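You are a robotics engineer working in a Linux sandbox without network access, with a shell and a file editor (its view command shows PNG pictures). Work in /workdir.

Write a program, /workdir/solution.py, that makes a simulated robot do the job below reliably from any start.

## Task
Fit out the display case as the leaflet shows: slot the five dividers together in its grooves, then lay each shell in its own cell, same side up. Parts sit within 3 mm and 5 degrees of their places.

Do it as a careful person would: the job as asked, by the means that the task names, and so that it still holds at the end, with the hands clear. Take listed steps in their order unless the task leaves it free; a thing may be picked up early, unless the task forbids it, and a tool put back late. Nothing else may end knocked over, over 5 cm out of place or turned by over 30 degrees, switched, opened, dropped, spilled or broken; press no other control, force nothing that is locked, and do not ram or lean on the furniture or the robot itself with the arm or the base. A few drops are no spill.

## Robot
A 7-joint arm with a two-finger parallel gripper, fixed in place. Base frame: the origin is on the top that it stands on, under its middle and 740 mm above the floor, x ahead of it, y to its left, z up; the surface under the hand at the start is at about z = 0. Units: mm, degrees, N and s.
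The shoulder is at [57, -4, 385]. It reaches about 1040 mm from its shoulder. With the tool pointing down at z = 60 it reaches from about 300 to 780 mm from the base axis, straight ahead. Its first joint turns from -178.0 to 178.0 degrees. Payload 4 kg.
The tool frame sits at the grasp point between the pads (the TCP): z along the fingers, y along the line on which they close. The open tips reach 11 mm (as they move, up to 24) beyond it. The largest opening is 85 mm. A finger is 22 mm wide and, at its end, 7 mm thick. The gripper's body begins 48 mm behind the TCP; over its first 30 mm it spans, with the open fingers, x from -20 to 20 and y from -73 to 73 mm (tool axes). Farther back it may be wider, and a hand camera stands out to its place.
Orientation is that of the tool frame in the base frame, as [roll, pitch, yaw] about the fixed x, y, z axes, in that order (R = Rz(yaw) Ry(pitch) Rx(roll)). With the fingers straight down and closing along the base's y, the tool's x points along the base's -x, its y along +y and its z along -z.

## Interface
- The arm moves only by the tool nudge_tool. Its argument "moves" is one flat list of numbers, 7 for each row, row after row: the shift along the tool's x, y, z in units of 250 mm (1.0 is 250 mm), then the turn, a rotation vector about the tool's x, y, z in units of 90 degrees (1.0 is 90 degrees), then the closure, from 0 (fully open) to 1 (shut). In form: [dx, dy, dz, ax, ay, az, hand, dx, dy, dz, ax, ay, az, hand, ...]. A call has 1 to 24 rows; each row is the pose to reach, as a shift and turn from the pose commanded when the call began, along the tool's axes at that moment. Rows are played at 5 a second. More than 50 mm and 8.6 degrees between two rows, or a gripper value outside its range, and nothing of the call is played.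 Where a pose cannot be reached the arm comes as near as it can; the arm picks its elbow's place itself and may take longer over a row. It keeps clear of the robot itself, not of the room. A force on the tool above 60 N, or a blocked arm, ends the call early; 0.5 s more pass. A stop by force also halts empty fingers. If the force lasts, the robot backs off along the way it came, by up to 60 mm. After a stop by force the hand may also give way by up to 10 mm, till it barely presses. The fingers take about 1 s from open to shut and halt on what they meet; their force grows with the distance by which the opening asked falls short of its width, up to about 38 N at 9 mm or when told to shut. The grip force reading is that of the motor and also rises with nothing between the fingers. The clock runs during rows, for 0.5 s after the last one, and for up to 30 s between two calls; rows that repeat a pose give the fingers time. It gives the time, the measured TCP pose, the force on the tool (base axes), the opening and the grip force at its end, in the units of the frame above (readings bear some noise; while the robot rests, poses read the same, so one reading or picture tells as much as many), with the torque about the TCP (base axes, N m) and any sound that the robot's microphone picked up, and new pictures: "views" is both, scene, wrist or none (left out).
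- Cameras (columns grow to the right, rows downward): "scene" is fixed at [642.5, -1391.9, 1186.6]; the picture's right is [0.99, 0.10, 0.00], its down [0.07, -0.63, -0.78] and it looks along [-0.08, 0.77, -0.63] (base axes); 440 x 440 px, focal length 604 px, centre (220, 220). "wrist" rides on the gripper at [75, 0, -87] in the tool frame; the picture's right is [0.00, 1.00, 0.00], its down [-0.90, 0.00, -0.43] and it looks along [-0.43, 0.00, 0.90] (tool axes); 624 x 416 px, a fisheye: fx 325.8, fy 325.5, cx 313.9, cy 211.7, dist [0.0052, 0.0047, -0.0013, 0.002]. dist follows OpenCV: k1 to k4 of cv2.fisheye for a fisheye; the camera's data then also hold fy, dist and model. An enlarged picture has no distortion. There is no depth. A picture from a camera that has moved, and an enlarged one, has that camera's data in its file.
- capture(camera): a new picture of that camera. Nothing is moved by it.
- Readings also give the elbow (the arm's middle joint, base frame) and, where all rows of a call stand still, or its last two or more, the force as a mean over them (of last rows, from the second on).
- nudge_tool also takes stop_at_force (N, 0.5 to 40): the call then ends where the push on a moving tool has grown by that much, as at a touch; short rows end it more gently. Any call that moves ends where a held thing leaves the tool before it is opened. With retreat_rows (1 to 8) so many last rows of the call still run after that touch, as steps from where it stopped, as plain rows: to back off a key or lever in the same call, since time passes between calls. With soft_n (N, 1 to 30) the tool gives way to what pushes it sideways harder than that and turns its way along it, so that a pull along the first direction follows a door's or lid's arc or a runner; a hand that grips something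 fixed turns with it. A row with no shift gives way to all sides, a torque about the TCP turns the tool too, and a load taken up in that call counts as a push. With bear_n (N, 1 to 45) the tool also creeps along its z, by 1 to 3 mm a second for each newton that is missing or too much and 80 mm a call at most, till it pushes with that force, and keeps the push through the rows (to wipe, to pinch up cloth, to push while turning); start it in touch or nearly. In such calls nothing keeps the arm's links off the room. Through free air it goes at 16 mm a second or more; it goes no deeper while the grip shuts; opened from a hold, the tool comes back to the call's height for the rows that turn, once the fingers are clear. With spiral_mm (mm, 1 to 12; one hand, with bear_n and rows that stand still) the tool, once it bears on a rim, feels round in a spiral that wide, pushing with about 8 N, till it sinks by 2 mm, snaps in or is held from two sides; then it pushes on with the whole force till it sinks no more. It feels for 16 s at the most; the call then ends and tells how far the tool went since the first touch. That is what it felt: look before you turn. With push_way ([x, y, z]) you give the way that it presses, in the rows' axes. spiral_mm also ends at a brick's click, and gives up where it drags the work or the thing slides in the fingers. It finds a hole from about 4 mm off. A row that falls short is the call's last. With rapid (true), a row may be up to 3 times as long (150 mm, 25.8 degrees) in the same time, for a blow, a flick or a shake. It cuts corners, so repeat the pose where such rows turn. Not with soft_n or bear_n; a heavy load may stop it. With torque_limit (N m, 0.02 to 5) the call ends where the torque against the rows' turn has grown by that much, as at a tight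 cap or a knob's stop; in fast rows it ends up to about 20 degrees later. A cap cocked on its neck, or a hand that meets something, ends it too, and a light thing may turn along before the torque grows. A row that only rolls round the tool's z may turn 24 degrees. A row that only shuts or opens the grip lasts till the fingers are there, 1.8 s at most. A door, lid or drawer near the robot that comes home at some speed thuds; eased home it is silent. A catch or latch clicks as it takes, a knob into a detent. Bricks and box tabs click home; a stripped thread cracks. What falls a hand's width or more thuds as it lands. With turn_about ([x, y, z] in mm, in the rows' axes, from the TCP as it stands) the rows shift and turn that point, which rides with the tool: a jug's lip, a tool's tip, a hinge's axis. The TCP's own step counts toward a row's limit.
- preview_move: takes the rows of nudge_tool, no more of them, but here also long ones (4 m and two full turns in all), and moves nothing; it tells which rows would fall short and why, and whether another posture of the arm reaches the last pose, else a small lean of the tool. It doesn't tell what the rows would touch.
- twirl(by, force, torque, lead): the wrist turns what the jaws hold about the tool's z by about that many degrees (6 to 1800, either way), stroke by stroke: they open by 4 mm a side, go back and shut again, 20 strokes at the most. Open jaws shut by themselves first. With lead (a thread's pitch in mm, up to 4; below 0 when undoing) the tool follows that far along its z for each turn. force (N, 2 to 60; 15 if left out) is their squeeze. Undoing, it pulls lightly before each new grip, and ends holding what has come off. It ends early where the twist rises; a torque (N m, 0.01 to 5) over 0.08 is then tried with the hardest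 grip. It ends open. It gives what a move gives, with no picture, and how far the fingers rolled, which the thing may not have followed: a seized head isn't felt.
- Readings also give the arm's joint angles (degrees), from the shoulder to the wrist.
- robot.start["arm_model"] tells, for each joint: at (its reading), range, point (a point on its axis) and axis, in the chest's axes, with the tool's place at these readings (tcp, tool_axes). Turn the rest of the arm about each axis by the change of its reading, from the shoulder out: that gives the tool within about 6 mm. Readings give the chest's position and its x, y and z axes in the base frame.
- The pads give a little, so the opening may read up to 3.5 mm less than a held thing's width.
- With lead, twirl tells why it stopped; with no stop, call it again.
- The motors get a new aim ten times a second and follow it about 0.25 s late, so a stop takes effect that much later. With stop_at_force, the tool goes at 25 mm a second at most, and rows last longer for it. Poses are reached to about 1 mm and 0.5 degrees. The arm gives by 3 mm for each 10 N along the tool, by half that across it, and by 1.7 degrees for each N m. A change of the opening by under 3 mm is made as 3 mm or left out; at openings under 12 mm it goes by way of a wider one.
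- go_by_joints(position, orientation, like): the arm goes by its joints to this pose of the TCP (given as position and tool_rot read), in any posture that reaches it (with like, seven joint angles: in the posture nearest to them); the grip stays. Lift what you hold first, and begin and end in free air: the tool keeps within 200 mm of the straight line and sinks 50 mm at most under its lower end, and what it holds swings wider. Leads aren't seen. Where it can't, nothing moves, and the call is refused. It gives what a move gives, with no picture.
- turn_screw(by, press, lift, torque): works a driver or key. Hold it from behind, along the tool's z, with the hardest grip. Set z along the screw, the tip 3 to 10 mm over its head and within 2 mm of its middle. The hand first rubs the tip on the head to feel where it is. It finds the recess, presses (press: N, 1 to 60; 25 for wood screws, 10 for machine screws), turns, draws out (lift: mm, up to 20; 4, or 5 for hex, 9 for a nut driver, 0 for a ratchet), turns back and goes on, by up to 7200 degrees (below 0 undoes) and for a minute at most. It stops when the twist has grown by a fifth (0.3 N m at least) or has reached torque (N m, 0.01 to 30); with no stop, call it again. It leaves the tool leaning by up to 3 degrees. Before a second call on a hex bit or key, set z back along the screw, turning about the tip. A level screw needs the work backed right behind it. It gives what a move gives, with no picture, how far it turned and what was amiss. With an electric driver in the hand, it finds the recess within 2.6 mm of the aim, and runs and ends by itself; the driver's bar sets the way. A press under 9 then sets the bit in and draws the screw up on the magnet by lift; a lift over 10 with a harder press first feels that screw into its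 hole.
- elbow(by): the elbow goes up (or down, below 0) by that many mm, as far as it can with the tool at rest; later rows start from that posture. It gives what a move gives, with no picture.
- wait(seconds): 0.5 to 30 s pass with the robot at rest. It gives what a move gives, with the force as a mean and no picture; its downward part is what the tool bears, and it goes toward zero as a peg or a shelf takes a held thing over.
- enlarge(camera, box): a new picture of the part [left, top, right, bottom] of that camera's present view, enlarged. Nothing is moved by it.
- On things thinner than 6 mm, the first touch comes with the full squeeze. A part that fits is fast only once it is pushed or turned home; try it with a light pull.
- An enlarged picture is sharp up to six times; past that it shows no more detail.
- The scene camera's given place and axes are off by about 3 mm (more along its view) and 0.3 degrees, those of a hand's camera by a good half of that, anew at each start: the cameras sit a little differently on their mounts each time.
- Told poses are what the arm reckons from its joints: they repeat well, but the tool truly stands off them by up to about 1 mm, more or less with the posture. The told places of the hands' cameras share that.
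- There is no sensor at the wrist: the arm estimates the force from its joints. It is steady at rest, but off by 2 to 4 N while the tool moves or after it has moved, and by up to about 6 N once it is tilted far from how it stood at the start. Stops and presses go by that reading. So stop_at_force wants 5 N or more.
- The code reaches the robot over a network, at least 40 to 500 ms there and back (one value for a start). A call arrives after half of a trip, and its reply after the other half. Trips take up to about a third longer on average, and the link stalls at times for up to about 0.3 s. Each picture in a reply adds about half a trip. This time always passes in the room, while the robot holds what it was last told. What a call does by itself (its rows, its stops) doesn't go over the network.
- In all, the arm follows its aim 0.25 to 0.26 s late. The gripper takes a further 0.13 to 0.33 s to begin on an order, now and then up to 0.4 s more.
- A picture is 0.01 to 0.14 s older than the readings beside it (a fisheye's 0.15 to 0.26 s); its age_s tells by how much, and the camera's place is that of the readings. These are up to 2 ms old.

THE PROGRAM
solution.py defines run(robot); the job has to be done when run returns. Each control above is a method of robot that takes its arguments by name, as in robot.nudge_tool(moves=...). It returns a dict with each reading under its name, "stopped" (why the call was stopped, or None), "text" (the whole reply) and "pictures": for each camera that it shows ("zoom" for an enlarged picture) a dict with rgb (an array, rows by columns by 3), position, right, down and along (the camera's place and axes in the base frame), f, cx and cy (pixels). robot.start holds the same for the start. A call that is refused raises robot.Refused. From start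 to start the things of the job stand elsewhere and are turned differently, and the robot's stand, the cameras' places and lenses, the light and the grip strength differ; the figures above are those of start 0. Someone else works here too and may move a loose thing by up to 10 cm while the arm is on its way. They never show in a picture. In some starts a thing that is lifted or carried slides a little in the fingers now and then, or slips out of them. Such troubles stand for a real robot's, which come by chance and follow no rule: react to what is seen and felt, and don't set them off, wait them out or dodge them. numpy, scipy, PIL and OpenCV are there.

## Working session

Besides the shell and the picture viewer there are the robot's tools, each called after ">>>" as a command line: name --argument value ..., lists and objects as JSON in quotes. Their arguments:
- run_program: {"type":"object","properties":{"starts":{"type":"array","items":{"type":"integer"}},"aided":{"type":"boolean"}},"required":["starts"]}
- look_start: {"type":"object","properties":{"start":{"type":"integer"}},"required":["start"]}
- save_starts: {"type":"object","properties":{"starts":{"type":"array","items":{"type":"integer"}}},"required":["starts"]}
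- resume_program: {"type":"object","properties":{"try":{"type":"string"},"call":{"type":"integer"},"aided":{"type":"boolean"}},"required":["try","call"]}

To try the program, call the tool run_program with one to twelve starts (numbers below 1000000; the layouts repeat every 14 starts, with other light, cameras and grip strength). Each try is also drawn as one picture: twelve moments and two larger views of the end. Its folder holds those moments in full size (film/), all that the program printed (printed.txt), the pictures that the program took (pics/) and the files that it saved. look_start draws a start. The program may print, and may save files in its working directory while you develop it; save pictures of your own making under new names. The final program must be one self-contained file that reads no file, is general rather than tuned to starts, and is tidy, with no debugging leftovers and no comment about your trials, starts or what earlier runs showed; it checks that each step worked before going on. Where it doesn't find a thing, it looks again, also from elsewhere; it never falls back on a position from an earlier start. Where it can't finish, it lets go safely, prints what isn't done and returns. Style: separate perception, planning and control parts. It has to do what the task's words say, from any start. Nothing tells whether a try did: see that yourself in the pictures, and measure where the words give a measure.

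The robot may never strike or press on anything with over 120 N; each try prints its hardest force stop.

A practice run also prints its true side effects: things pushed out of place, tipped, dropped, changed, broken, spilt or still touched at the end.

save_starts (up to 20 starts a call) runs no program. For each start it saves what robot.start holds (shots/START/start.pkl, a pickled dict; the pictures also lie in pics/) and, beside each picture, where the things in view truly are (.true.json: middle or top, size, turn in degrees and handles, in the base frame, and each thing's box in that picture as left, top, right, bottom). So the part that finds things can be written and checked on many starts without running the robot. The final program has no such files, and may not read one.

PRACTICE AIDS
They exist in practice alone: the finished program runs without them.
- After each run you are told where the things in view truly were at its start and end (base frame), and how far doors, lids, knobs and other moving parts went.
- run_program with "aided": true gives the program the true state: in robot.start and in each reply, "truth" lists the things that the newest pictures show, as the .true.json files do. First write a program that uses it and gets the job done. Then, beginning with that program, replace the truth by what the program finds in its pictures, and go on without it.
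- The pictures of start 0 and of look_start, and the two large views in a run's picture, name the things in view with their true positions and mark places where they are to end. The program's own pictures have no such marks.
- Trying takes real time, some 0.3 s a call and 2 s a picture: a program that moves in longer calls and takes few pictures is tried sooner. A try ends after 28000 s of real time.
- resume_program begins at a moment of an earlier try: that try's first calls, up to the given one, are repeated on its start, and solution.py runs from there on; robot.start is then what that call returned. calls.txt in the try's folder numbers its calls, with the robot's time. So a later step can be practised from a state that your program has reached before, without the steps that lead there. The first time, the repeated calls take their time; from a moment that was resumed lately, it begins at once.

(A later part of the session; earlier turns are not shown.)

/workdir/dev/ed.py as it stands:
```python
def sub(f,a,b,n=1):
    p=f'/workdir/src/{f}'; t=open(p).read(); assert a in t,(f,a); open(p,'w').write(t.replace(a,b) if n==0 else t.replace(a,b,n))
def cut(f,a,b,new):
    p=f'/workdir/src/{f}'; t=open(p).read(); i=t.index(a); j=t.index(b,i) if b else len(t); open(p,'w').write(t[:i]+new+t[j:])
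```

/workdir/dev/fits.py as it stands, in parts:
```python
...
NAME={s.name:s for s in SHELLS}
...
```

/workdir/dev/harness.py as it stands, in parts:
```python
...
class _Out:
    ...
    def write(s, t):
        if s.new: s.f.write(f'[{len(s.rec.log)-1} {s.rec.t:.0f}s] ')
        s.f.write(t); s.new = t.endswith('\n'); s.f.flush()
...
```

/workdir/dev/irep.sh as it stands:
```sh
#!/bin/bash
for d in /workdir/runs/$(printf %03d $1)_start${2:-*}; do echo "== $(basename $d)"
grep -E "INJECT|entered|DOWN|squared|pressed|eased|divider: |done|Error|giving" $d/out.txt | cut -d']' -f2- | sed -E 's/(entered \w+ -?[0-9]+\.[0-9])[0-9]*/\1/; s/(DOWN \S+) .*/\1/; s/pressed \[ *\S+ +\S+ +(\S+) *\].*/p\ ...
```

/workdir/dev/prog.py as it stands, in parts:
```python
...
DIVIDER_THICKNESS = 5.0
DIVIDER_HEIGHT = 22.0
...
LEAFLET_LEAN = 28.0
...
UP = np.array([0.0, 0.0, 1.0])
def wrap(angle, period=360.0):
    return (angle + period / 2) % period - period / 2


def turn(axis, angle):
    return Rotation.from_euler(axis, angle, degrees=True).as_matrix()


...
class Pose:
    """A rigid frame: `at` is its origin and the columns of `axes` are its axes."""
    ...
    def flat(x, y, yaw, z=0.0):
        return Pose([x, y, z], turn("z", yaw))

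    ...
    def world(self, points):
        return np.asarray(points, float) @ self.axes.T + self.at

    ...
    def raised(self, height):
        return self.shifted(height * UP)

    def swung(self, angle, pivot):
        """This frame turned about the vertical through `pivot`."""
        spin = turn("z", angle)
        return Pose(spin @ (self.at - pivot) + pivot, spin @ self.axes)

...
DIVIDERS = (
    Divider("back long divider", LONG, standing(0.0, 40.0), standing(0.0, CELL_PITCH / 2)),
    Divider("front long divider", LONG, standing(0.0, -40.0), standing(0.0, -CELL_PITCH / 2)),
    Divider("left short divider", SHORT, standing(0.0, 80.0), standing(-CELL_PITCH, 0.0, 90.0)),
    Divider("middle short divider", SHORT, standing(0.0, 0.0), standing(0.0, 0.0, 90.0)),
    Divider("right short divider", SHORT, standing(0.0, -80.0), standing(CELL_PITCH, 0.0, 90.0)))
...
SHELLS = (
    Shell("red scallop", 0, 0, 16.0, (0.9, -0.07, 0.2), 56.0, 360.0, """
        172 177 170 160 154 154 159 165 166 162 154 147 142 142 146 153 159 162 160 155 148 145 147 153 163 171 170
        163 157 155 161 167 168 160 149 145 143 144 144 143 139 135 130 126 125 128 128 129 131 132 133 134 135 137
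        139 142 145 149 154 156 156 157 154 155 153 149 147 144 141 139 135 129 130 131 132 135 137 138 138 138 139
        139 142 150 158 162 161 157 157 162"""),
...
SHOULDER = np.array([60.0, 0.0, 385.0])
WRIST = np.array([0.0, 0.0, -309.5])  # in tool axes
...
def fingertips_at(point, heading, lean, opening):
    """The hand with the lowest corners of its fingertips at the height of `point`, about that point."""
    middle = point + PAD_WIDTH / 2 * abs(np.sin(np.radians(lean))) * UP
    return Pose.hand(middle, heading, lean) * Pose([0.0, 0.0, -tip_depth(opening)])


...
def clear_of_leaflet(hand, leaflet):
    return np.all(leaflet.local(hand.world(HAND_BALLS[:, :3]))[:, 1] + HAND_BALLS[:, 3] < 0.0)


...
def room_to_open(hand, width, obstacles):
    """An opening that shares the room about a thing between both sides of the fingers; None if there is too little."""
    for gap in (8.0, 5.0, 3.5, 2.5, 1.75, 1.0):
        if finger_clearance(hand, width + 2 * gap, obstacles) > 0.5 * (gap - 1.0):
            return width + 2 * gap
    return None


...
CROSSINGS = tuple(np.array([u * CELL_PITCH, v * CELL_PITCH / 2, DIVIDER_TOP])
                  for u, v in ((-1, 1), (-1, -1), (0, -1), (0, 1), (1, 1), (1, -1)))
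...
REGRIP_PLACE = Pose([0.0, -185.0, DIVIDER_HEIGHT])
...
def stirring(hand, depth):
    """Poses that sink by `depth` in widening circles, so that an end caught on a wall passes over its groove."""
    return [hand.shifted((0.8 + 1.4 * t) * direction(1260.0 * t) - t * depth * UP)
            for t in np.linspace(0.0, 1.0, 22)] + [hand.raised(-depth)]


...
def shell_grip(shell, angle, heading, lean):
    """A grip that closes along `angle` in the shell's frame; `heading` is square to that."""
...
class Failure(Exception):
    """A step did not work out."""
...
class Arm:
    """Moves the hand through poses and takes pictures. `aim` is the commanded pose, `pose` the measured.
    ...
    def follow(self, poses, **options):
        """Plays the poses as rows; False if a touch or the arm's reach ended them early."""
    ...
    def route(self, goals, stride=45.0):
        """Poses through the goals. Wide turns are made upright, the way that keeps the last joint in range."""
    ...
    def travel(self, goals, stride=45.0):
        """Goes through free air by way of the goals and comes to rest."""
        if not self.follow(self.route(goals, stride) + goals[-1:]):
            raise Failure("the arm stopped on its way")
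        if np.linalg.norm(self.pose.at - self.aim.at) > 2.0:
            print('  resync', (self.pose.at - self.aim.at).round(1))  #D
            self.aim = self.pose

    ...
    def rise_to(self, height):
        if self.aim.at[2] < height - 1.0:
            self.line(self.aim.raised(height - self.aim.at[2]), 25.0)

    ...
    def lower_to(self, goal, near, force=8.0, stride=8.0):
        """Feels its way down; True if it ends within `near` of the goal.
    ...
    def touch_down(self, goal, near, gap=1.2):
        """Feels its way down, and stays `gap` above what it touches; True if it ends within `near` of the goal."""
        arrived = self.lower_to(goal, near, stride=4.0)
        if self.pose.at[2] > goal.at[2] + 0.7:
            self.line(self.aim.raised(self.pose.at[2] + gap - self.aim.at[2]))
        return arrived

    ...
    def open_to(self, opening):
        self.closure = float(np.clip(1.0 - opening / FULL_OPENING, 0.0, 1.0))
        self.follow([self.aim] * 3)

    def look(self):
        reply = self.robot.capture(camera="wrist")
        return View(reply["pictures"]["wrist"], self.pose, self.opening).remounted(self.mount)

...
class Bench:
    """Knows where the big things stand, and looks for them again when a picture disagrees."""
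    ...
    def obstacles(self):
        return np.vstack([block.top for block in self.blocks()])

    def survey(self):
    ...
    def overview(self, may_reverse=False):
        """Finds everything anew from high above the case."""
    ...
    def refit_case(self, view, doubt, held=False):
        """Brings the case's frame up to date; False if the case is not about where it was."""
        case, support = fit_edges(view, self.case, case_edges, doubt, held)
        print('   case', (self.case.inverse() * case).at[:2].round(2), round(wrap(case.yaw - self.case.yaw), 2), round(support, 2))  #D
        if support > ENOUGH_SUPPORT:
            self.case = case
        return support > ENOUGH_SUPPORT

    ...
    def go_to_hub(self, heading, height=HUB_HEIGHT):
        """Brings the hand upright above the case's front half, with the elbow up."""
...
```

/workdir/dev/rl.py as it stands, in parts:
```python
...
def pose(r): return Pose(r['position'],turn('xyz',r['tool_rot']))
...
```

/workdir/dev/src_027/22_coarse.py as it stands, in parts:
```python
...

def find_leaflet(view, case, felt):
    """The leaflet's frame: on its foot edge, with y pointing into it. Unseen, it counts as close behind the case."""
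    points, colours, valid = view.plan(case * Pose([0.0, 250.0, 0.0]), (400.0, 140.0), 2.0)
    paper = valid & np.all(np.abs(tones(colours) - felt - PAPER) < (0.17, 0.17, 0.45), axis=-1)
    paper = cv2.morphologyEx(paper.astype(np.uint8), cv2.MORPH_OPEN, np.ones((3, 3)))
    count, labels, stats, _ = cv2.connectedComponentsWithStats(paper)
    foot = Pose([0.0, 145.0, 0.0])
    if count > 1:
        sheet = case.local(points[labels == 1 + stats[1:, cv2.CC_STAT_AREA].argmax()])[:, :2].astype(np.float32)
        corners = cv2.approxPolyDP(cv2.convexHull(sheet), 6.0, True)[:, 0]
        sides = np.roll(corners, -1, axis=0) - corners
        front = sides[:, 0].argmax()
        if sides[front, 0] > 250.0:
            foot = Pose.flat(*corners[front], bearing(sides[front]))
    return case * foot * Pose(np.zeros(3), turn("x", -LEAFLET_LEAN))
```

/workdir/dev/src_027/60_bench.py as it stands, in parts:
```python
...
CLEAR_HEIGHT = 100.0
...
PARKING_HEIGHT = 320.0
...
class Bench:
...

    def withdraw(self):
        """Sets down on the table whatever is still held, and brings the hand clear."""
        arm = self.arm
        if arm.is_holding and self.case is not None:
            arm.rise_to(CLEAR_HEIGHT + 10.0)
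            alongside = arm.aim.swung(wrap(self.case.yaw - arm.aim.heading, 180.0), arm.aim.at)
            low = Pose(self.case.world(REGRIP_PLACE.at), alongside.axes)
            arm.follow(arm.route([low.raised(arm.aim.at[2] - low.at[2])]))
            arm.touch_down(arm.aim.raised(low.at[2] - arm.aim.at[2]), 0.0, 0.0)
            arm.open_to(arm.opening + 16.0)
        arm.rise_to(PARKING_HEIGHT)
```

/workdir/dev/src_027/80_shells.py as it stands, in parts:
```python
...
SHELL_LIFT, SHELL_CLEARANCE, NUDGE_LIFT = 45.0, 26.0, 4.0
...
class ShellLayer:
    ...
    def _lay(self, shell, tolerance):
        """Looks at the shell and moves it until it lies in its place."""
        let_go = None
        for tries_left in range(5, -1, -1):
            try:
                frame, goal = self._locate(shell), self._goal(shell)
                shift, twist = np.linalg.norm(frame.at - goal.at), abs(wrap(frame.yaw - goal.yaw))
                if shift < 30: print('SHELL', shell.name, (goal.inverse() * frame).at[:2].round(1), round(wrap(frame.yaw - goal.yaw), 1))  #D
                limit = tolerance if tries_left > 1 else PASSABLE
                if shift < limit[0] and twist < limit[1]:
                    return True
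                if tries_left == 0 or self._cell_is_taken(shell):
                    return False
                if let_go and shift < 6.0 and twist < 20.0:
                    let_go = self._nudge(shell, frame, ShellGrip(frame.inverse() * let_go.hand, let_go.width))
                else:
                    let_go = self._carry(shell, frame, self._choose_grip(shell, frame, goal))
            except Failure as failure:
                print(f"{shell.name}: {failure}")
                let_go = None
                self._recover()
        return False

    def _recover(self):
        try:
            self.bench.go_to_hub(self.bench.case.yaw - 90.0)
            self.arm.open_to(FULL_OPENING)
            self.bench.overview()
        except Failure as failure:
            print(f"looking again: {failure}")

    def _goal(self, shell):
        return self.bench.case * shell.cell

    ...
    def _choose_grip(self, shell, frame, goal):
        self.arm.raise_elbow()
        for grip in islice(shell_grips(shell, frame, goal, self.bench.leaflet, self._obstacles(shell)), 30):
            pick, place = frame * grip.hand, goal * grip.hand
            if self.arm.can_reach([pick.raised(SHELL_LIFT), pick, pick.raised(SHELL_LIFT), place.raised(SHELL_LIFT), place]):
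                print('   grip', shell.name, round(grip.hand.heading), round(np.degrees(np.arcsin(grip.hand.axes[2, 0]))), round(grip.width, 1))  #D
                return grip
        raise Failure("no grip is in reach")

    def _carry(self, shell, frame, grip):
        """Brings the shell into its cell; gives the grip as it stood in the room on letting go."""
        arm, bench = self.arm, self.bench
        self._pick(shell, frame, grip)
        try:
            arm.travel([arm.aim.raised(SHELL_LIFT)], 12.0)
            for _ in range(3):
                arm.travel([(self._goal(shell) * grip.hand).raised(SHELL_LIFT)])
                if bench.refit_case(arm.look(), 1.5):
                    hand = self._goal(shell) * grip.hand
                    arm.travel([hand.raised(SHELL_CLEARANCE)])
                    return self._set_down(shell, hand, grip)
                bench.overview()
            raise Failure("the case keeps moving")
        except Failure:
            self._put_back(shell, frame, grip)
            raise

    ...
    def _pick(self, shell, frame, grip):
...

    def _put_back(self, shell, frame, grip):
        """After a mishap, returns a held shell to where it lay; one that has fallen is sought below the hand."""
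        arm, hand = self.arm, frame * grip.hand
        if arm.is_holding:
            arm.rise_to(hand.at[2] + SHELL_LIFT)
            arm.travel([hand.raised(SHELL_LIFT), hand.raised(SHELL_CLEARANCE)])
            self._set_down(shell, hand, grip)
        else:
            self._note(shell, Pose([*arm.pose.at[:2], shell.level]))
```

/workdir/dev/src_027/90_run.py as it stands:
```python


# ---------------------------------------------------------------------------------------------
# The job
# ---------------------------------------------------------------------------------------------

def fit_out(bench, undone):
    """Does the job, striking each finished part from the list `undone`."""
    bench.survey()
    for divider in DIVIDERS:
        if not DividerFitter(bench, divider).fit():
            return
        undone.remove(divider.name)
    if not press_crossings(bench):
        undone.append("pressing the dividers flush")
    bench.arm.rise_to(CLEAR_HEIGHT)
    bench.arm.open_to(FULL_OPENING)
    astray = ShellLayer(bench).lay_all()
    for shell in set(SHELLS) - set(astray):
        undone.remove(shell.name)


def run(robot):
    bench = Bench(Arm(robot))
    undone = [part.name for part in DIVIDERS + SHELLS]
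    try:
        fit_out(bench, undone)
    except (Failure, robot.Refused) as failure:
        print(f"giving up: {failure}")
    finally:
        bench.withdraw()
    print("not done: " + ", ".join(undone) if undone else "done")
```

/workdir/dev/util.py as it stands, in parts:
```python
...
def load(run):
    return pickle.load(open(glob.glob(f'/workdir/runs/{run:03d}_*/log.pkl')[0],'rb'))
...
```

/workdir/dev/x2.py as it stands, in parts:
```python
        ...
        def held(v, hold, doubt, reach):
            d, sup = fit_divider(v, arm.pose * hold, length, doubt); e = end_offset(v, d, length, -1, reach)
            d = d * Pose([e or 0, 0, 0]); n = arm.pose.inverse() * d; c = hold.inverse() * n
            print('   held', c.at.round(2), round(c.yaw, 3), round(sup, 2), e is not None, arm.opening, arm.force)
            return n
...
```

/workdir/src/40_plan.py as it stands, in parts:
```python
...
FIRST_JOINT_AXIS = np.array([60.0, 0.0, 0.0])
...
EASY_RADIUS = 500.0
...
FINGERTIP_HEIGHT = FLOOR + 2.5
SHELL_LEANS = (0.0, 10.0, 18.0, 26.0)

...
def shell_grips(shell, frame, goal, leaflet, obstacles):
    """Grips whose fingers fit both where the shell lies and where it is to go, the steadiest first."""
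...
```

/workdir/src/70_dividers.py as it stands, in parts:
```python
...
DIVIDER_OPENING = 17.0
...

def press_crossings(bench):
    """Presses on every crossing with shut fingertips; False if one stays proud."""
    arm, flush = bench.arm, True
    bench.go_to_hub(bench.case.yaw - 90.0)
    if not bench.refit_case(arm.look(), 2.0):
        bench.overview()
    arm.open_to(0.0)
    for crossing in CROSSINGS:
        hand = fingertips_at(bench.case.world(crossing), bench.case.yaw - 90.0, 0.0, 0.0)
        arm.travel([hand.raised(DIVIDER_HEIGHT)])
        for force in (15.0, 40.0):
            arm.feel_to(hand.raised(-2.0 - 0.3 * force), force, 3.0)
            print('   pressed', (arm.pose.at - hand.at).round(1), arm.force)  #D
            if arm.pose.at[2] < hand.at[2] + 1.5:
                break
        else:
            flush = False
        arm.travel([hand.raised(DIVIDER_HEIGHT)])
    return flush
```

```bash
cd /workdir/dev; ./irep.sh 31
```

```text
== 031_start411
 
INJECT end 1 1.5 entered True 0.7 [ 0.4 0.6 11.3] DOWN -0.1 
INJECT along 1 1.4 entered True 0.2 [ 1.3 -0.2 11.6] DOWN 0.4 
 sq-0.4 INJECT end -1 1.3 entered True 0.1 [-0.1 0.4 12.4] DOWN -3.2 
 sq2.1 INJECT end -1 -1.6 entered True -1.8 [ 0.8 -0.7 13.9] DOWN -1.5 
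 sq-0.1 INJECT end 1 1.3 entered True -0.0 [ 0.5 0.8 14.2] DOWN -1.1 p-0.8 p-0.9 p12.5 p12.4 p6.3 p6.1 p-0.7 p-0.9 done False
== 031_start414
 
INJECT along 1 -1.7 entered True 0.7 [ 1.5 0.1 12.1] DOWN -0.2 
INJECT both 1 -1.4 entered True -2.3 [ 0.4 -1.3 12.4] DOWN 1.7 
 sq-0.1 INJECT end -1 -1.5 entered True -0.2 [ 0.8 -0.8 13.1] DOWN -1.8 middle short divider: the arm stopped on its way 
 sq1.7 INJECT along 1 -1.7 entered True 0.7 [ 1.5 -0.8 14.2] DOWN -0.3 
 sq0.1 INJECT along -1 1.8 entered True 0.1 [-1.1 0.1 13. ] DOWN -0.1 p-1.2 p-1.2 p-1.1 p-1.1 p-1.3 p-1.2 done True
== 031_start415
 
INJECT along 1 -1.7 entered True 0.1 [ 1.5 -0.3 11.8] DOWN 0.1 
INJECT end 1 1.7 entered True 1.1 [ 0.3 0.9 12.6] DOWN -0.2 
 sq-0.3 INJECT end 1 1.8 entered True 0.2 [ 0.7 0.8 14.1] DOWN 0.1 
 sq0.2 INJECT end -1 -1.8 entered True -1.8 [ 0.8 -0.9 13.9] DOWN 5.2 
 sq-0.1 INJECT end -1 1.3 entered True -0.0 [ 0.3 0.5 12.1] DOWN -0.1 p-1.2 p-1.4 p12. p11.8 p5.7 p5.5 p-1.7 p-1.3 done False
```

```bash
cd /workdir/dev; python3 - <<'E'
from ed import *
cut('70_dividers.py','def press_crossings',None,'''def press_crossings(bench):
    """Presses every crossing flush; False if one stays proud."""
    arm = bench.arm
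    bench.go_to_hub(bench.case.yaw - 90.0)
    if not bench.refit_case(arm.look(), 2.0):
        bench.overview()
    for force in (15.0, 25.0, 40.0, 40.0):
        heights = [press(arm, bench.case, crossing, force) for crossing in CROSSINGS]
        if max(heights) < 1.5:
            return True
        for crossing, height in zip(CROSSINGS, heights):
            if height > 9.0:
                ease_in(arm, bench.case, crossing, height)
        bench.go_to_hub(bench.case.yaw - 90.0)
        if not bench.refit_case(arm.look(), 2.0):
            bench.overview()
    return False


def press(arm, case, crossing, force):
    """Presses on a crossing with shut fingertips; gives the height by which it stays proud."""
    hand = fingertips_at(case.world(crossing), case.yaw - 90.0, 0.0, 0.0)
    if arm.closure < 1.0:
        arm.open_to(0.0)
    arm.travel([hand.raised(DIVIDER_HEIGHT + 3.0)])
    arm.lower_to(hand.raised(-2.0 - 0.3 * force), 3.5 + 0.3 * force, force, 3.0)
    print('   pressed', (arm.pose.at - hand.at).round(1), arm.force)  #D
    height = arm.pose.at[2] - hand.at[2]
    arm.travel([hand.raised(DIVIDER_HEIGHT + 3.0)])
    return height


def ease_in(arm, case, crossing, height):
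    """Takes a short divider near an end that rests on the wall, and stirs that end into its groove."""
    hand = fingertips_at(case.world(crossing * [1, 2, 1]) + (height - 11.0) * UP, case.yaw - 90.0, 0.0, DIVIDER_THICKNESS)
    arm.open_to(DIVIDER_OPENING)
    arm.travel([hand.raised(35.0)])
    if arm.lower_to(hand, 2.0):
        arm.open_to(0.0)
        arm.follow(stirring(hand.raised(-1.0), 3.0), stop_at_force=20.0)
        print('   eased', (arm.pose.at - hand.at).round(1), arm.force)  #D
        arm.open_to(DIVIDER_OPENING)
    arm.travel([hand.raised(35.0)])
''')
E
cat > exp4.py <<'E'

def _run(robot):
    bench = Bench(Arm(robot)); bench.survey(); print('done', press_crossings(bench)); bench.arm.rise_to(300)
E
python3 build.py harness exp4
```

```text
(no output)
```

>>> resume_program --try "031_start411" --call 301

```text
start 411: the program ran to its end; ended at 511 s after 39 calls; force stops 0; side effects: none; picture: runs/032_start411/film.png
truly, at the start (base frame, mm): display case middle [455.0, -71.0, 20.0], turned -48.0 degrees; long divider middle [218.0, 140.0, 19.0], turned -48.0 degrees; long divider middle [278.0, 193.0, 19.0], turned -48.0 degrees; short divider middle [189.0, 113.0, 19.0], turned -48.0 degrees; short divider middle [248.0, 166.0, 19.0], turned -48.0 degrees; short divider middle [308.0, 220.0, 19.0], turned -48.0 degrees; scallop shell middle [697.0, -236.0, 16.0], turned 29.0 degrees; cockle shell middle [655.0, -369.0, 19.0], turned 44.0 degrees; mussel shell middle [696.0, -147.0, 16.0], turned 53.0 degrees; clam shell middle [654.0, -280.0, 16.0], turned 68.0 degrees; whelk shell middle [786.0, -238.0, 18.0], turned 27.0 degrees; snail shell middle [564.0, -279.0, 19.0], turned 20.0 degrees; turret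 shell middle [699.0, -325.0, 16.0], turned 55.0 degrees; periwinkle shell middle [741.0, -193.0, 18.0], turned 40.0 degrees; urchin shell middle [608.0, -235.0, 18.0], turned 31.0 degrees; tiger cowrie shell middle [743.0, -282.0, 18.0], turned 66.0 degrees
truly, at the end (base frame, mm): display case middle [455.0, -71.0, 20.0], turned -48.0 degrees; long divider middle [443.0, -82.0, 19.0], turned -48.0 degrees; long divider middle [490.0, -41.0, 19.0], turned -48.0 degrees; short divider middle [507.0, -106.0, 19.0], turned 42.0 degrees; short divider middle [466.0, -61.0, 19.0], turned 42.0 degrees; short divider middle [426.0, -16.0, 19.0], turned 42.0 degrees; scallop shell middle [697.0, -236.0, 16.0], turned 29.0 degrees; cockle shell middle [655.0, -369.0, 19.0], turned 44.0 degrees; mussel shell middle [696.0, -147.0, 16.0], turned 53.0 degrees; clam shell middle [654.0, -280.0, 16.0], turned 68.0 degrees; whelk shell middle [786.0, -238.0, 18.0], turned 27.0 degrees; snail shell middle [564.0, -279.0, 19.0], turned 20.0 degrees; turret shell middle [699.0, -325.0, 16.0], turned 55.0 degrees; periwinkle shell middle [741.0, -193.0, 18.0], turned 40.0 degrees; urchin shell middle [608.0, -235.0, 18.0], turned 31.0 degrees; tiger cowrie shell middle [743.0, -282.0, 18.0], turned 66.0 degrees
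[37 507s]    pressed [ 0.7 -0.3 -0.8] [-2.   0.7 13.8]
[38 508s] done True
```

>>> resume_program --try "031_start415" --call 280

```text
start 415: the program ran to its end; ended at 610 s after 74 calls; force stops 0; side effects: none; picture: runs/033_start415/film.png
truly, at the start (base frame, mm): display case middle [466.0, -72.0, 20.0], turned -47.0 degrees; long divider middle [199.0, 164.0, 19.0], turned -44.0 degrees; long divider middle [254.0, 222.0, 19.0], turned -44.0 degrees; short divider middle [171.0, 135.0, 19.0], turned -44.0 degrees; short divider middle [226.0, 193.0, 19.0], turned -44.0 degrees; short divider middle [281.0, 251.0, 19.0], turned -44.0 degrees; scallop shell middle [697.0, -236.0, 16.0], turned 29.0 degrees; cockle shell middle [655.0, -369.0, 19.0], turned 44.0 degrees; mussel shell middle [696.0, -147.0, 16.0], turned 53.0 degrees; clam shell middle [654.0, -280.0, 16.0], turned 68.0 degrees; whelk shell middle [786.0, -238.0, 18.0], turned 27.0 degrees; snail shell middle [564.0, -279.0, 19.0], turned 20.0 degrees; turret shell middle [699.0, -325.0, 16.0], turned 55.0 degrees; periwinkle shell middle [741.0, -193.0, 18.0], turned 40.0 degrees; urchin shell middle [608.0, -235.0, 18.0], turned 31.0 degrees; tiger cowrie shell middle [743.0, -282.0, 18.0], turned 66.0 degrees
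truly, at the end (base frame, mm): display case middle [466.0, -72.0, 20.0], turned -47.0 degrees; long divider middle [455.0, -82.0, 19.0], turned -47.0 degrees; long divider middle [500.0, -41.0, 19.0], turned -47.0 degrees; short divider middle [519.0, -106.0, 19.0], turned 43.0 degrees; short divider middle [478.0, -62.0, 19.0], turned 43.0 degrees; short divider middle [436.0, -17.0, 19.0], turned 43.0 degrees; scallop shell middle [697.0, -236.0, 16.0], turned 29.0 degrees; cockle shell middle [655.0, -369.0, 19.0], turned 44.0 degrees; mussel shell middle [696.0, -147.0, 16.0], turned 53.0 degrees; clam shell middle [654.0, -280.0, 16.0], turned 68.0 degrees; whelk shell middle [786.0, -238.0, 18.0], turned 27.0 degrees; snail shell middle [564.0, -279.0, 19.0], turned 20.0 degrees; turret shell middle [699.0, -325.0, 16.0], turned 55.0 degrees; periwinkle shell middle [741.0, -193.0, 18.0], turned 40.0 degrees; urchin shell middle [608.0, -235.0, 18.0], turned 31.0 degrees; tiger cowrie shell middle [743.0, -282.0, 18.0], turned 66.0 degrees
[72 606s]    pressed [ 0.8  0.1 -1.7] [-4.1  2.3 16.3]
[73 608s] done True
```

```bash
cd /workdir/dev; ./irep.sh 32; ./irep.sh 33; grep -B3 -A14 "divider: the arm stopped" ../runs/031_start414/out.txt | cut -c1-170
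```

```text
== 032_start411
 p-0.7 p-0.7 p-0.6 p-1. p-0.4 p-0.8 done True
== 033_start415
 p-1.2 p-1.2 p12.1 p6. p-1.5 p-1.5 eased [-0.8 -1. -4.3] [-0.1 1.4 2.2] p-1.5 p-1.5 p-1.7 p-1.6 p-1.6 p-1.7 done True
[152 246s]    rack [-0.21 -0.07] -0.1 0.97
[154 248s]    seen [-0.   0.3  0. ] 1.0 [  37.4   48.7   24.2  136.5  -70.7   34.5 -155.7]
[159 257s]   STOP stopped in row 4: the held thing left the tool; the commanded pose is now the measured one [242.8 149.3 121.4] [242.3 148.7 121.3] [  42.5   39.3   31.4
[159 257s] middle short divider: the arm stopped on its way
[162 272s]    parked [-17.   19.8  -3.1  99.1   1.1  61.3  58.4]
[168 280s]    rack [-5.35  0.84] 0.73 0.69
[168 280s] overview 0.69 0.89 (491.0, -75.0, -44.8) (237.0, 153.0, -28.3) (675.0, -256.0, -45.0) (-236.0, 184.0, -0.3)
[171 285s]    bar [239. 151. 110.] (array([243., 148.,  15.]), -29)
[181 300s]    stray [-3.2  0.5  5.1  0.3 -0.4  5.9] [6.3, 5.1, 8.5] 3600
[181 300s] STRAY [239.9 150.3  20.1] -28.2 [0.01 0.1  0.99]
[187 314s] DIVIDER middle short divider (-5.0, 20.0) [0. 0. 0.]
[191 320s]    seen [-0.  -1.1  0. ] 1.0 [  2.8  49.7 -22.5 135.   11.6  11.7 120.6]
[199 339s]    case [ 0.71 -0.54] -0.02 0.91
[199 339s]    held [ 0. -0.  0.] 0.97 -0.649382509291172
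[201 343s]   STOP stopped in row 5: the force on the tool changed by as much as was asked; the commanded pose now lies on the ro [497.6 -53.5  65.2] [497.  -53.1  60.5] [
[202 344s]    squared [-0.4 -0.1  1.7]
[208 352s]    case [-0.29 -0.04] -0.08 0.94
[208 352s]    held [0.   0.03 0.  ] 0.97 -1.2627807026728988
```

```bash
cd /workdir/dev; grep -E "overview 0|whelk" ../runs/027_start412/out.txt | tail -8 | cut -c1-160; cat ../src/12_shells.py | cut -c1-150 | head -60; cat grips.py | head -40
```

```text
[670 1120s]    fit orange whelk [723.8 386.8] 12.0 0.69 0.96
[671 1123s] orange whelk: no grip is in reach
[679 1133s] overview 0.48 0.92 (375.0, 285.0, 7.2) (27.0, 302.0, 2.4) (660.0, 296.0, 0.0) (-184.0, 210.0, -6.5)
[683 1138s]    fit orange whelk [723.6 386.9] 12.1 0.71 0.97
[684 1141s] orange whelk: no grip is in reach
[692 1151s] overview 0.5 0.89 (375.0, 284.0, 7.3) (28.0, 301.0, 2.5) (660.0, 296.0, 0.0) (-184.0, 210.0, -6.8)
[696 1157s]    fit orange whelk [723.6 386.8] 12.1 0.71 0.96
[725 1193s] not done: orange whelk


# ---------------------------------------------------------------------------------------------
# The shells as the leaflet shows them
# ---------------------------------------------------------------------------------------------

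@dataclass(frozen=True)
class Shell:
    """A shell's frame lies level at half its height; in its cell, that frame is square with the case.

    `tones` are against those of the felt. `grip` is the direction in which the jaws hold it steadily.
    `period` is the turn after which it looks the same. `radii` is its outline in tenths of a mm.
    """
    name: str
    column: int
    row: int
    height: float
    tones: tuple
    grip: float
    period: float
    radii: str

    @property
    def cell(self):
        return Pose([CELL_PITCH * (self.column - 1.5), CELL_PITCH * (1 - self.row), self.level])

    @property
    def level(self):
        return FLOOR + self.height / 2

    @cached_property
    def outline(self):
        """Evenly spaced points of the outline and their outward normals."""
        radii = np.array(self.radii.split(), float) / 10.0
        angles = np.linspace(0.0, 2 * np.pi, len(radii), endpoint=False)
        corners = radii * np.exp(1j * angles)
        run = np.cumsum(np.abs(corners - np.roll(corners, 1)))
        points = np.interp(np.linspace(0.0, run[-1], 180, endpoint=False), run, corners, period=run[-1])
        normals = -1j * (np.roll(points, -1) - np.roll(points, 1))
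        return [np.column_stack([c.real, c.imag, np.zeros(len(c))]) for c in (points, normals / np.abs(normals))]


SHELLS = (
    Shell("red scallop", 0, 0, 16.0, (0.9, -0.07, 0.2), 56.0, 360.0, """
        172 177 170 160 154 154 159 165 166 162 154 147 142 142 146 153 159 162 160 155 148 145 147 153 163 171 170
        163 157 155 161 167 168 160 149 145 143 144 144 143 139 135 130 126 125 128 128 129 131 132 133 134 135 137
        139 142 145 149 154 156 156 157 154 155 153 149 147 144 141 139 135 129 130 131 132 135 137 138 138 138 139
        139 142 150 158 162 161 157 157 162"""),
    Shell("white cockle", 1, 0, 22.0, (0.16, 0.05, 0.95), 145.0, 360.0, """
        143 150 151 145 142 147 152 149 141 140 146 150 146 138 138 145 149 146 138 137 145 150 146 139 139 147 149
        143 138 141 146 143 137 135 137 140 137 133 130 131 133 133 131 128 128 130 132 133 132 132 134 136 138 140
        142 143 145 147 148 149 149 149 149 148 147 145 144 142 140 139 138 137 136 134 133 133 135 136 134 133 133
        136 140 140 137 137 142 147 146 141"""),
    Shell("blue mussel", 2, 0, 17.0, (-0.06, 0.47, 0.1), 152.0, 360.0, """
        121 126 132 139 145 152 160 167 174 180 185 190 194 196 198 199 199 198 195 192 187 181 175 167 158 149 142
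        135 129 123 117 113 109 106 103 100 98 96 95 93 93 92 92 92 93 94 96 98 101 104 107 112 117 124 132 141 151
        163 177 190 197 193 182 168 156 145 136 128 122 116 111 108 104 102 99 98 96 95 95 95 95 95 96 98 100 103
        105 109 112 117"""),
    Shell("yellow clam", 3, 0, 17.0, (0.28, -0.63, 0.7), 58.0, 360.0, """
        168 163 161 155 152 149 144 141 140 136 133 133 132 129 128 130 131 130 130 132 135 136 137 142 145 147 152
from shl import *
from scipy.interpolate import CubicSpline
OUT,POS=pickle.load(open('out14.pkl','rb'))
ims=[]
for n in order:
    P=OUT[n]; t=np.unwrap(np.arctan2(P[:,1],P[:,0])); star=(np.diff(t)>0).mean()
    c=P.mean(0); m=cv2.moments(P.astype(np.float32)); cen=np.array([m['m10'],m['m01']])/m['m00']
    A=np.arange(180); W=[];res=[]
    for a in A:
        d=direction(a)[:2]; s=P@d; W.append(s.max()-s.min())
    W=np.array(W)
    for a in A:
        if W[a]<=min(W[(a+k)%180] for k in range(-4,5)):
            d=direction(a)[:2]; e=direction(a+90)[:2]; s=P@d; l=(P-cen)@e
            hi=l[s>s.max()-.25]; lo=l[s<s.min()+.25]
            depth=min(max(W[(a+k)%180] for k in range(0,16)),max(W[(a-k)%180] for k in range(0,16)))-W[a]
            res.append(f'\n    a={a} w={W[a]:.1f} mid={(s.max()+s.min())/2:.1f} depth={depth:.2f} hi[{hi.min():.1f},{hi.max():.1f}] lo[{lo.min():.1f},{lo.max():.1f}]')
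    print(n,'star',star.round(2),'cen',cen.round(1),'wmax',W.max().round(1),''.join(res))
```

```bash
cd /workdir/dev; cat > z9.py <<'E'
from fits import *
case,rack,tray=Pose.flat(375,285,7.2),Pose.flat(27,302,2.4),Pose.flat(660,296,0)
t=open('/workdir/src/22_coarse.py').read(); print(t[t.index('def find_leaflet'):][-420:])
leaf=case*Pose.flat(-184,210,-6.5)*Pose([0,0,0],turn('x',-LEAFLET_LEAN))
b=Bench(None); b.case,b.rack,b.tray=case,rack,tray; b.racked=set(); b.seated=set(DIVIDERS); obs=b.obstacles()
sh=NAME['orange whelk']; fr=Pose.flat(723.7,386.8,12,sh.level); goal=case*sh.cell; print(sh.grip,goal.at)
for tw in (0,-12,12,-24,24,-36,36,-48,48,60,-60):
    a=sh.grip+tw; o=f'{tw}'
    for lean in (0,10,18,26,34):
        gs=[shell_grip(sh,a,a+side,s) for side in (-90,90) for s in (lean,-lean)]
        g=min(gs,key=lambda g:np.linalg.norm((fr*g.hand).world(WRIST)-SHOULDER))
        o+=' | '+' '.join(f'{np.linalg.norm(h.world(WRIST)-SHOULDER):.0f}'+('' if room_to_open(h,g.width,obs) else 'R')+('' if clear_of_leaflet(h,leaf) else 'L') for h in (fr*g.hand,goal*g.hand))
    print(o,round(g.width))
E
python3 z9.py
```

```text
labels == 1 + stats[1:, cv2.CC_STAT_AREA].argmax()])[:, :2].astype(np.float32)
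        corners = cv2.approxPolyDP(cv2.convexHull(sheet), 6.0, True)[:, 0]
        sides = np.roll(corners, -1, axis=0) - corners
        front = sides[:, 0].argmax()
        if sides[front, 0] > 250.0:
            foot = Pose.flat(*corners[front], bearing(sides[front]))
    return case * foot * Pose(np.zeros(3), turn("x", -LEAFLET_LEAN))

125.0 [284.22150483 273.53200913  18.        ]
0 | 770 358 | 715 301 | 673 259 | 634 223 | 599 196 20
-12 | 771 358R | 713 305 | 669 267 | 628 235R | 591 213R 24
12 | 770 358 | 720 300 | 682 258 | 648 220 | 618 192 21
-24 | 771 357R | 713 310R | 669 278R | 628 254R | 592 239R 27
24 | 770 357 | 728 303 | 696 263 | 669 228 | 646 204 22
-36 | 770 357R | 716 319R | 675 295R | 637 279R | 603 272R 32
36 | 771 358R | 738 309 | 715 274 | 695 246 | 680 228 24
-48 | 770 357R | 721 329R | 685 314R | 652 307R | 624 309R 36
48 | 772 359R | 750 317R | 735 290R | 724 270R | 718 261R 26
60 | 772 359R | 761 327R | 756 308R | 754 298R | 756 296R 30
-60 | 770 357R | 729 340R | 699 335R | 674 337R | 652 346R 38
```

```bash
cd /workdir/dev; python3 - <<'E'
from ed import *
sub('40_plan.py','SHELL_LEANS = (0.0, 10.0, 18.0, 26.0)','SHELL_LEANS = (0.0, 10.0, 14.0, 18.0, 26.0, 34.0)')
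open('/workdir/src/40_plan.py','a').write('''

def relay_places(frame, tray, taken):
    """Free places on the tray for a shell that no one grip can bring to its cell, the easiest to reach first."""
    points = [tray.world([u, v, frame.at[2]]) for u, v in product((-60.0, -30.0, 0.0), np.arange(-90.0, 91.0, 30.0))]
    for point in sorted(points, key=lambda each: abs(np.hypot(*(each - FIRST_JOINT_AXIS)[:2]) - EASY_RADIUS)):
        if all(np.linalg.norm(point - other.at) > 48.0 for other in taken):
            yield Pose(point, frame.axes)
''')
sub('80_shells.py','let_go = self._carry(shell, frame, self._choose_grip(shell, frame, goal))','let_go = self._move(shell, frame)')
sub('80_shells.py','''                return grip
        raise Failure("no grip is in reach")
''','''                return grip
        return None

    def _move(self, shell, frame):
        """Brings the shell into its cell, or else to a place from where that can be done."""
        grip = self._choose_grip(shell, frame, self._goal(shell))
        if grip:
            return self._carry(shell, frame, grip)
        for place in islice(relay_places(frame, self.bench.tray, self.loose.values()), 6):
            grip = self._choose_grip(shell, frame, place)
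            if grip:
                print('   RELAY', place.at.round())  #D
                self._pick(shell, frame, grip)
                self._put_aside(shell, place, grip)
                return None
        raise Failure("no grip is in reach")
''')
sub('80_shells.py','self._put_back(shell, frame, grip)','self._put_aside(shell, frame, grip)')
sub('80_shells.py','''    def _put_back(self, shell, frame, grip):
        """After a mishap, returns a held shell to where it lay; one that has fallen is sought below the hand."""''','''    def _put_aside(self, shell, frame, grip):
        """Lays a held shell down at `frame`; one that has fallen is to be sought below the hand."""''')
sub('80_shells.py','''            arm.travel([arm.aim.raised(SHELL_LIFT)], 12.0)
            for _ in range(3):''','''            arm.travel([arm.aim.raised(SHELL_LIFT)], 12.0)
            for _ in range(3):''')
E
python3 build.py; cat > z10.py <<'E'
from fits import *
import json,glob,time
rng=np.random.default_rng(0)
for s in range(14):
    T={}
    for f in glob.glob(f'/workdir/shots/{s}/pics/*.true.json'):
        for t in json.load(open(f))['things']: T.setdefault(t['name'],t)
    c=T['display case']; case=Pose.flat(*c['centre'][:2],c['yaw'])*Pose([0,15,0])
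    S=[t for n,t in T.items() if 'shell' in n]; mid=np.mean([t['centre'] for t in S],0); A=c['yaw']<-20
    tray=Pose.flat(677,-256,-45) if A else Pose.flat(660,296,0); rack=case*Pose([-330,0,0]); leaf=case*Pose.flat(-230 if A else -184,190,0)*Pose([0,0,0],turn('x',-LEAFLET_LEAN))
    b=Bench(None); b.case,b.rack,b.tray=case,rack,tray; b.racked=set(); b.seated=set(DIVIDERS); obs=b.obstacles(); o=f'{s} {len(S)} {case.at.round()}'; n=[0,0,0]
    if s not in (0,2,6,7,9,13): continue
    for sh in SHELLS:
        for k in range(3):
            fr=tray*Pose.flat(rng.uniform(20,75),rng.uniform(-105,105),rng.uniform(-180,180) if k else rng.uniform(-20,20),sh.level); goal=case*sh.cell
            if next(shell_grips(sh,fr,goal,leaf,obs),None): n[0]+=1; continue
            ok=any(next(shell_grips(sh,fr,p,leaf,obs),None) and next(shell_grips(sh,p,goal,leaf,obs),None) for p in islice(relay_places(fr,tray,[fr]),6))
            n[1 if ok else 2]+=1
            if not ok: o+=f' {sh.name}{fr.at[:2].round()}{fr.yaw:.0f}'
    print(o,n)
E
time python3 z10.py
```

```text
0 10 [483. -56.   0.] [34, 2, 0]
2 10 [374. 301.   0.] [35, 1, 0]
6 10 [374. 284.   0.] [35, 1, 0]
7 10 [386. 299.   0.] [35, 1, 0]
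9 10 [477. -62.   0.] [34, 2, 0]
13 10 [371. 295.   0.] [33, 3, 0]
real	0m10.060s
user	0m9.022s
sys	0m1.207s
```

```bash
cd /workdir/dev; python3 - <<'E'
from ed import *
sub('80_shells.py','''        try:
            self.bench.go_to_hub(self.bench.case.yaw - 90.0)
''','''        try:
            self.bench.set_down_load()
            self.bench.go_to_hub(self.bench.case.yaw - 90.0)
''')
cut('60_bench.py','    def withdraw(self):',None,'''    def set_down_load(self):
        """Sets down on the table whatever is still held."""
        arm = self.arm
        if arm.is_holding and self.case is not None:
            arm.rise_to(CLEAR_HEIGHT + 10.0)
            alongside = arm.aim.swung(wrap(self.case.yaw - arm.aim.heading, 180.0), arm.aim.at)
            low = Pose(self.case.world(REGRIP_PLACE.at), alongside.axes)
            arm.follow(arm.route([low.raised(arm.aim.at[2] - low.at[2])]))
            arm.touch_down(arm.aim.raised(low.at[2] - arm.aim.at[2]), 0.0, 0.0)
            arm.open_to(arm.opening + 16.0)
''')
sub('90_run.py','        bench.withdraw()\n','        bench.set_down_load()\n        bench.arm.rise_to(PARKING_HEIGHT)\n')
cut('70_dividers.py','def press_crossings','def press(','''def press_crossings(bench):
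    """Presses every crossing flush; False if one stays proud."""
    arm = bench.arm
    for force in (15.0, 25.0, 40.0, 40.0):
        bench.go_to_hub(bench.case.yaw - 90.0)
        if not bench.refit_case(arm.look(), 2.0):
            bench.overview()
        heights = [press(arm, bench.case, crossing, force) for crossing in CROSSINGS]
        if max(heights) < 1.5:
            return True
        for crossing, height in zip(CROSSINGS, heights):
            if height > 9.0:
                ease_in(arm, bench.case, crossing, height)
    return False


''')
E
python3 build.py harness
```

```text
(no output)
```

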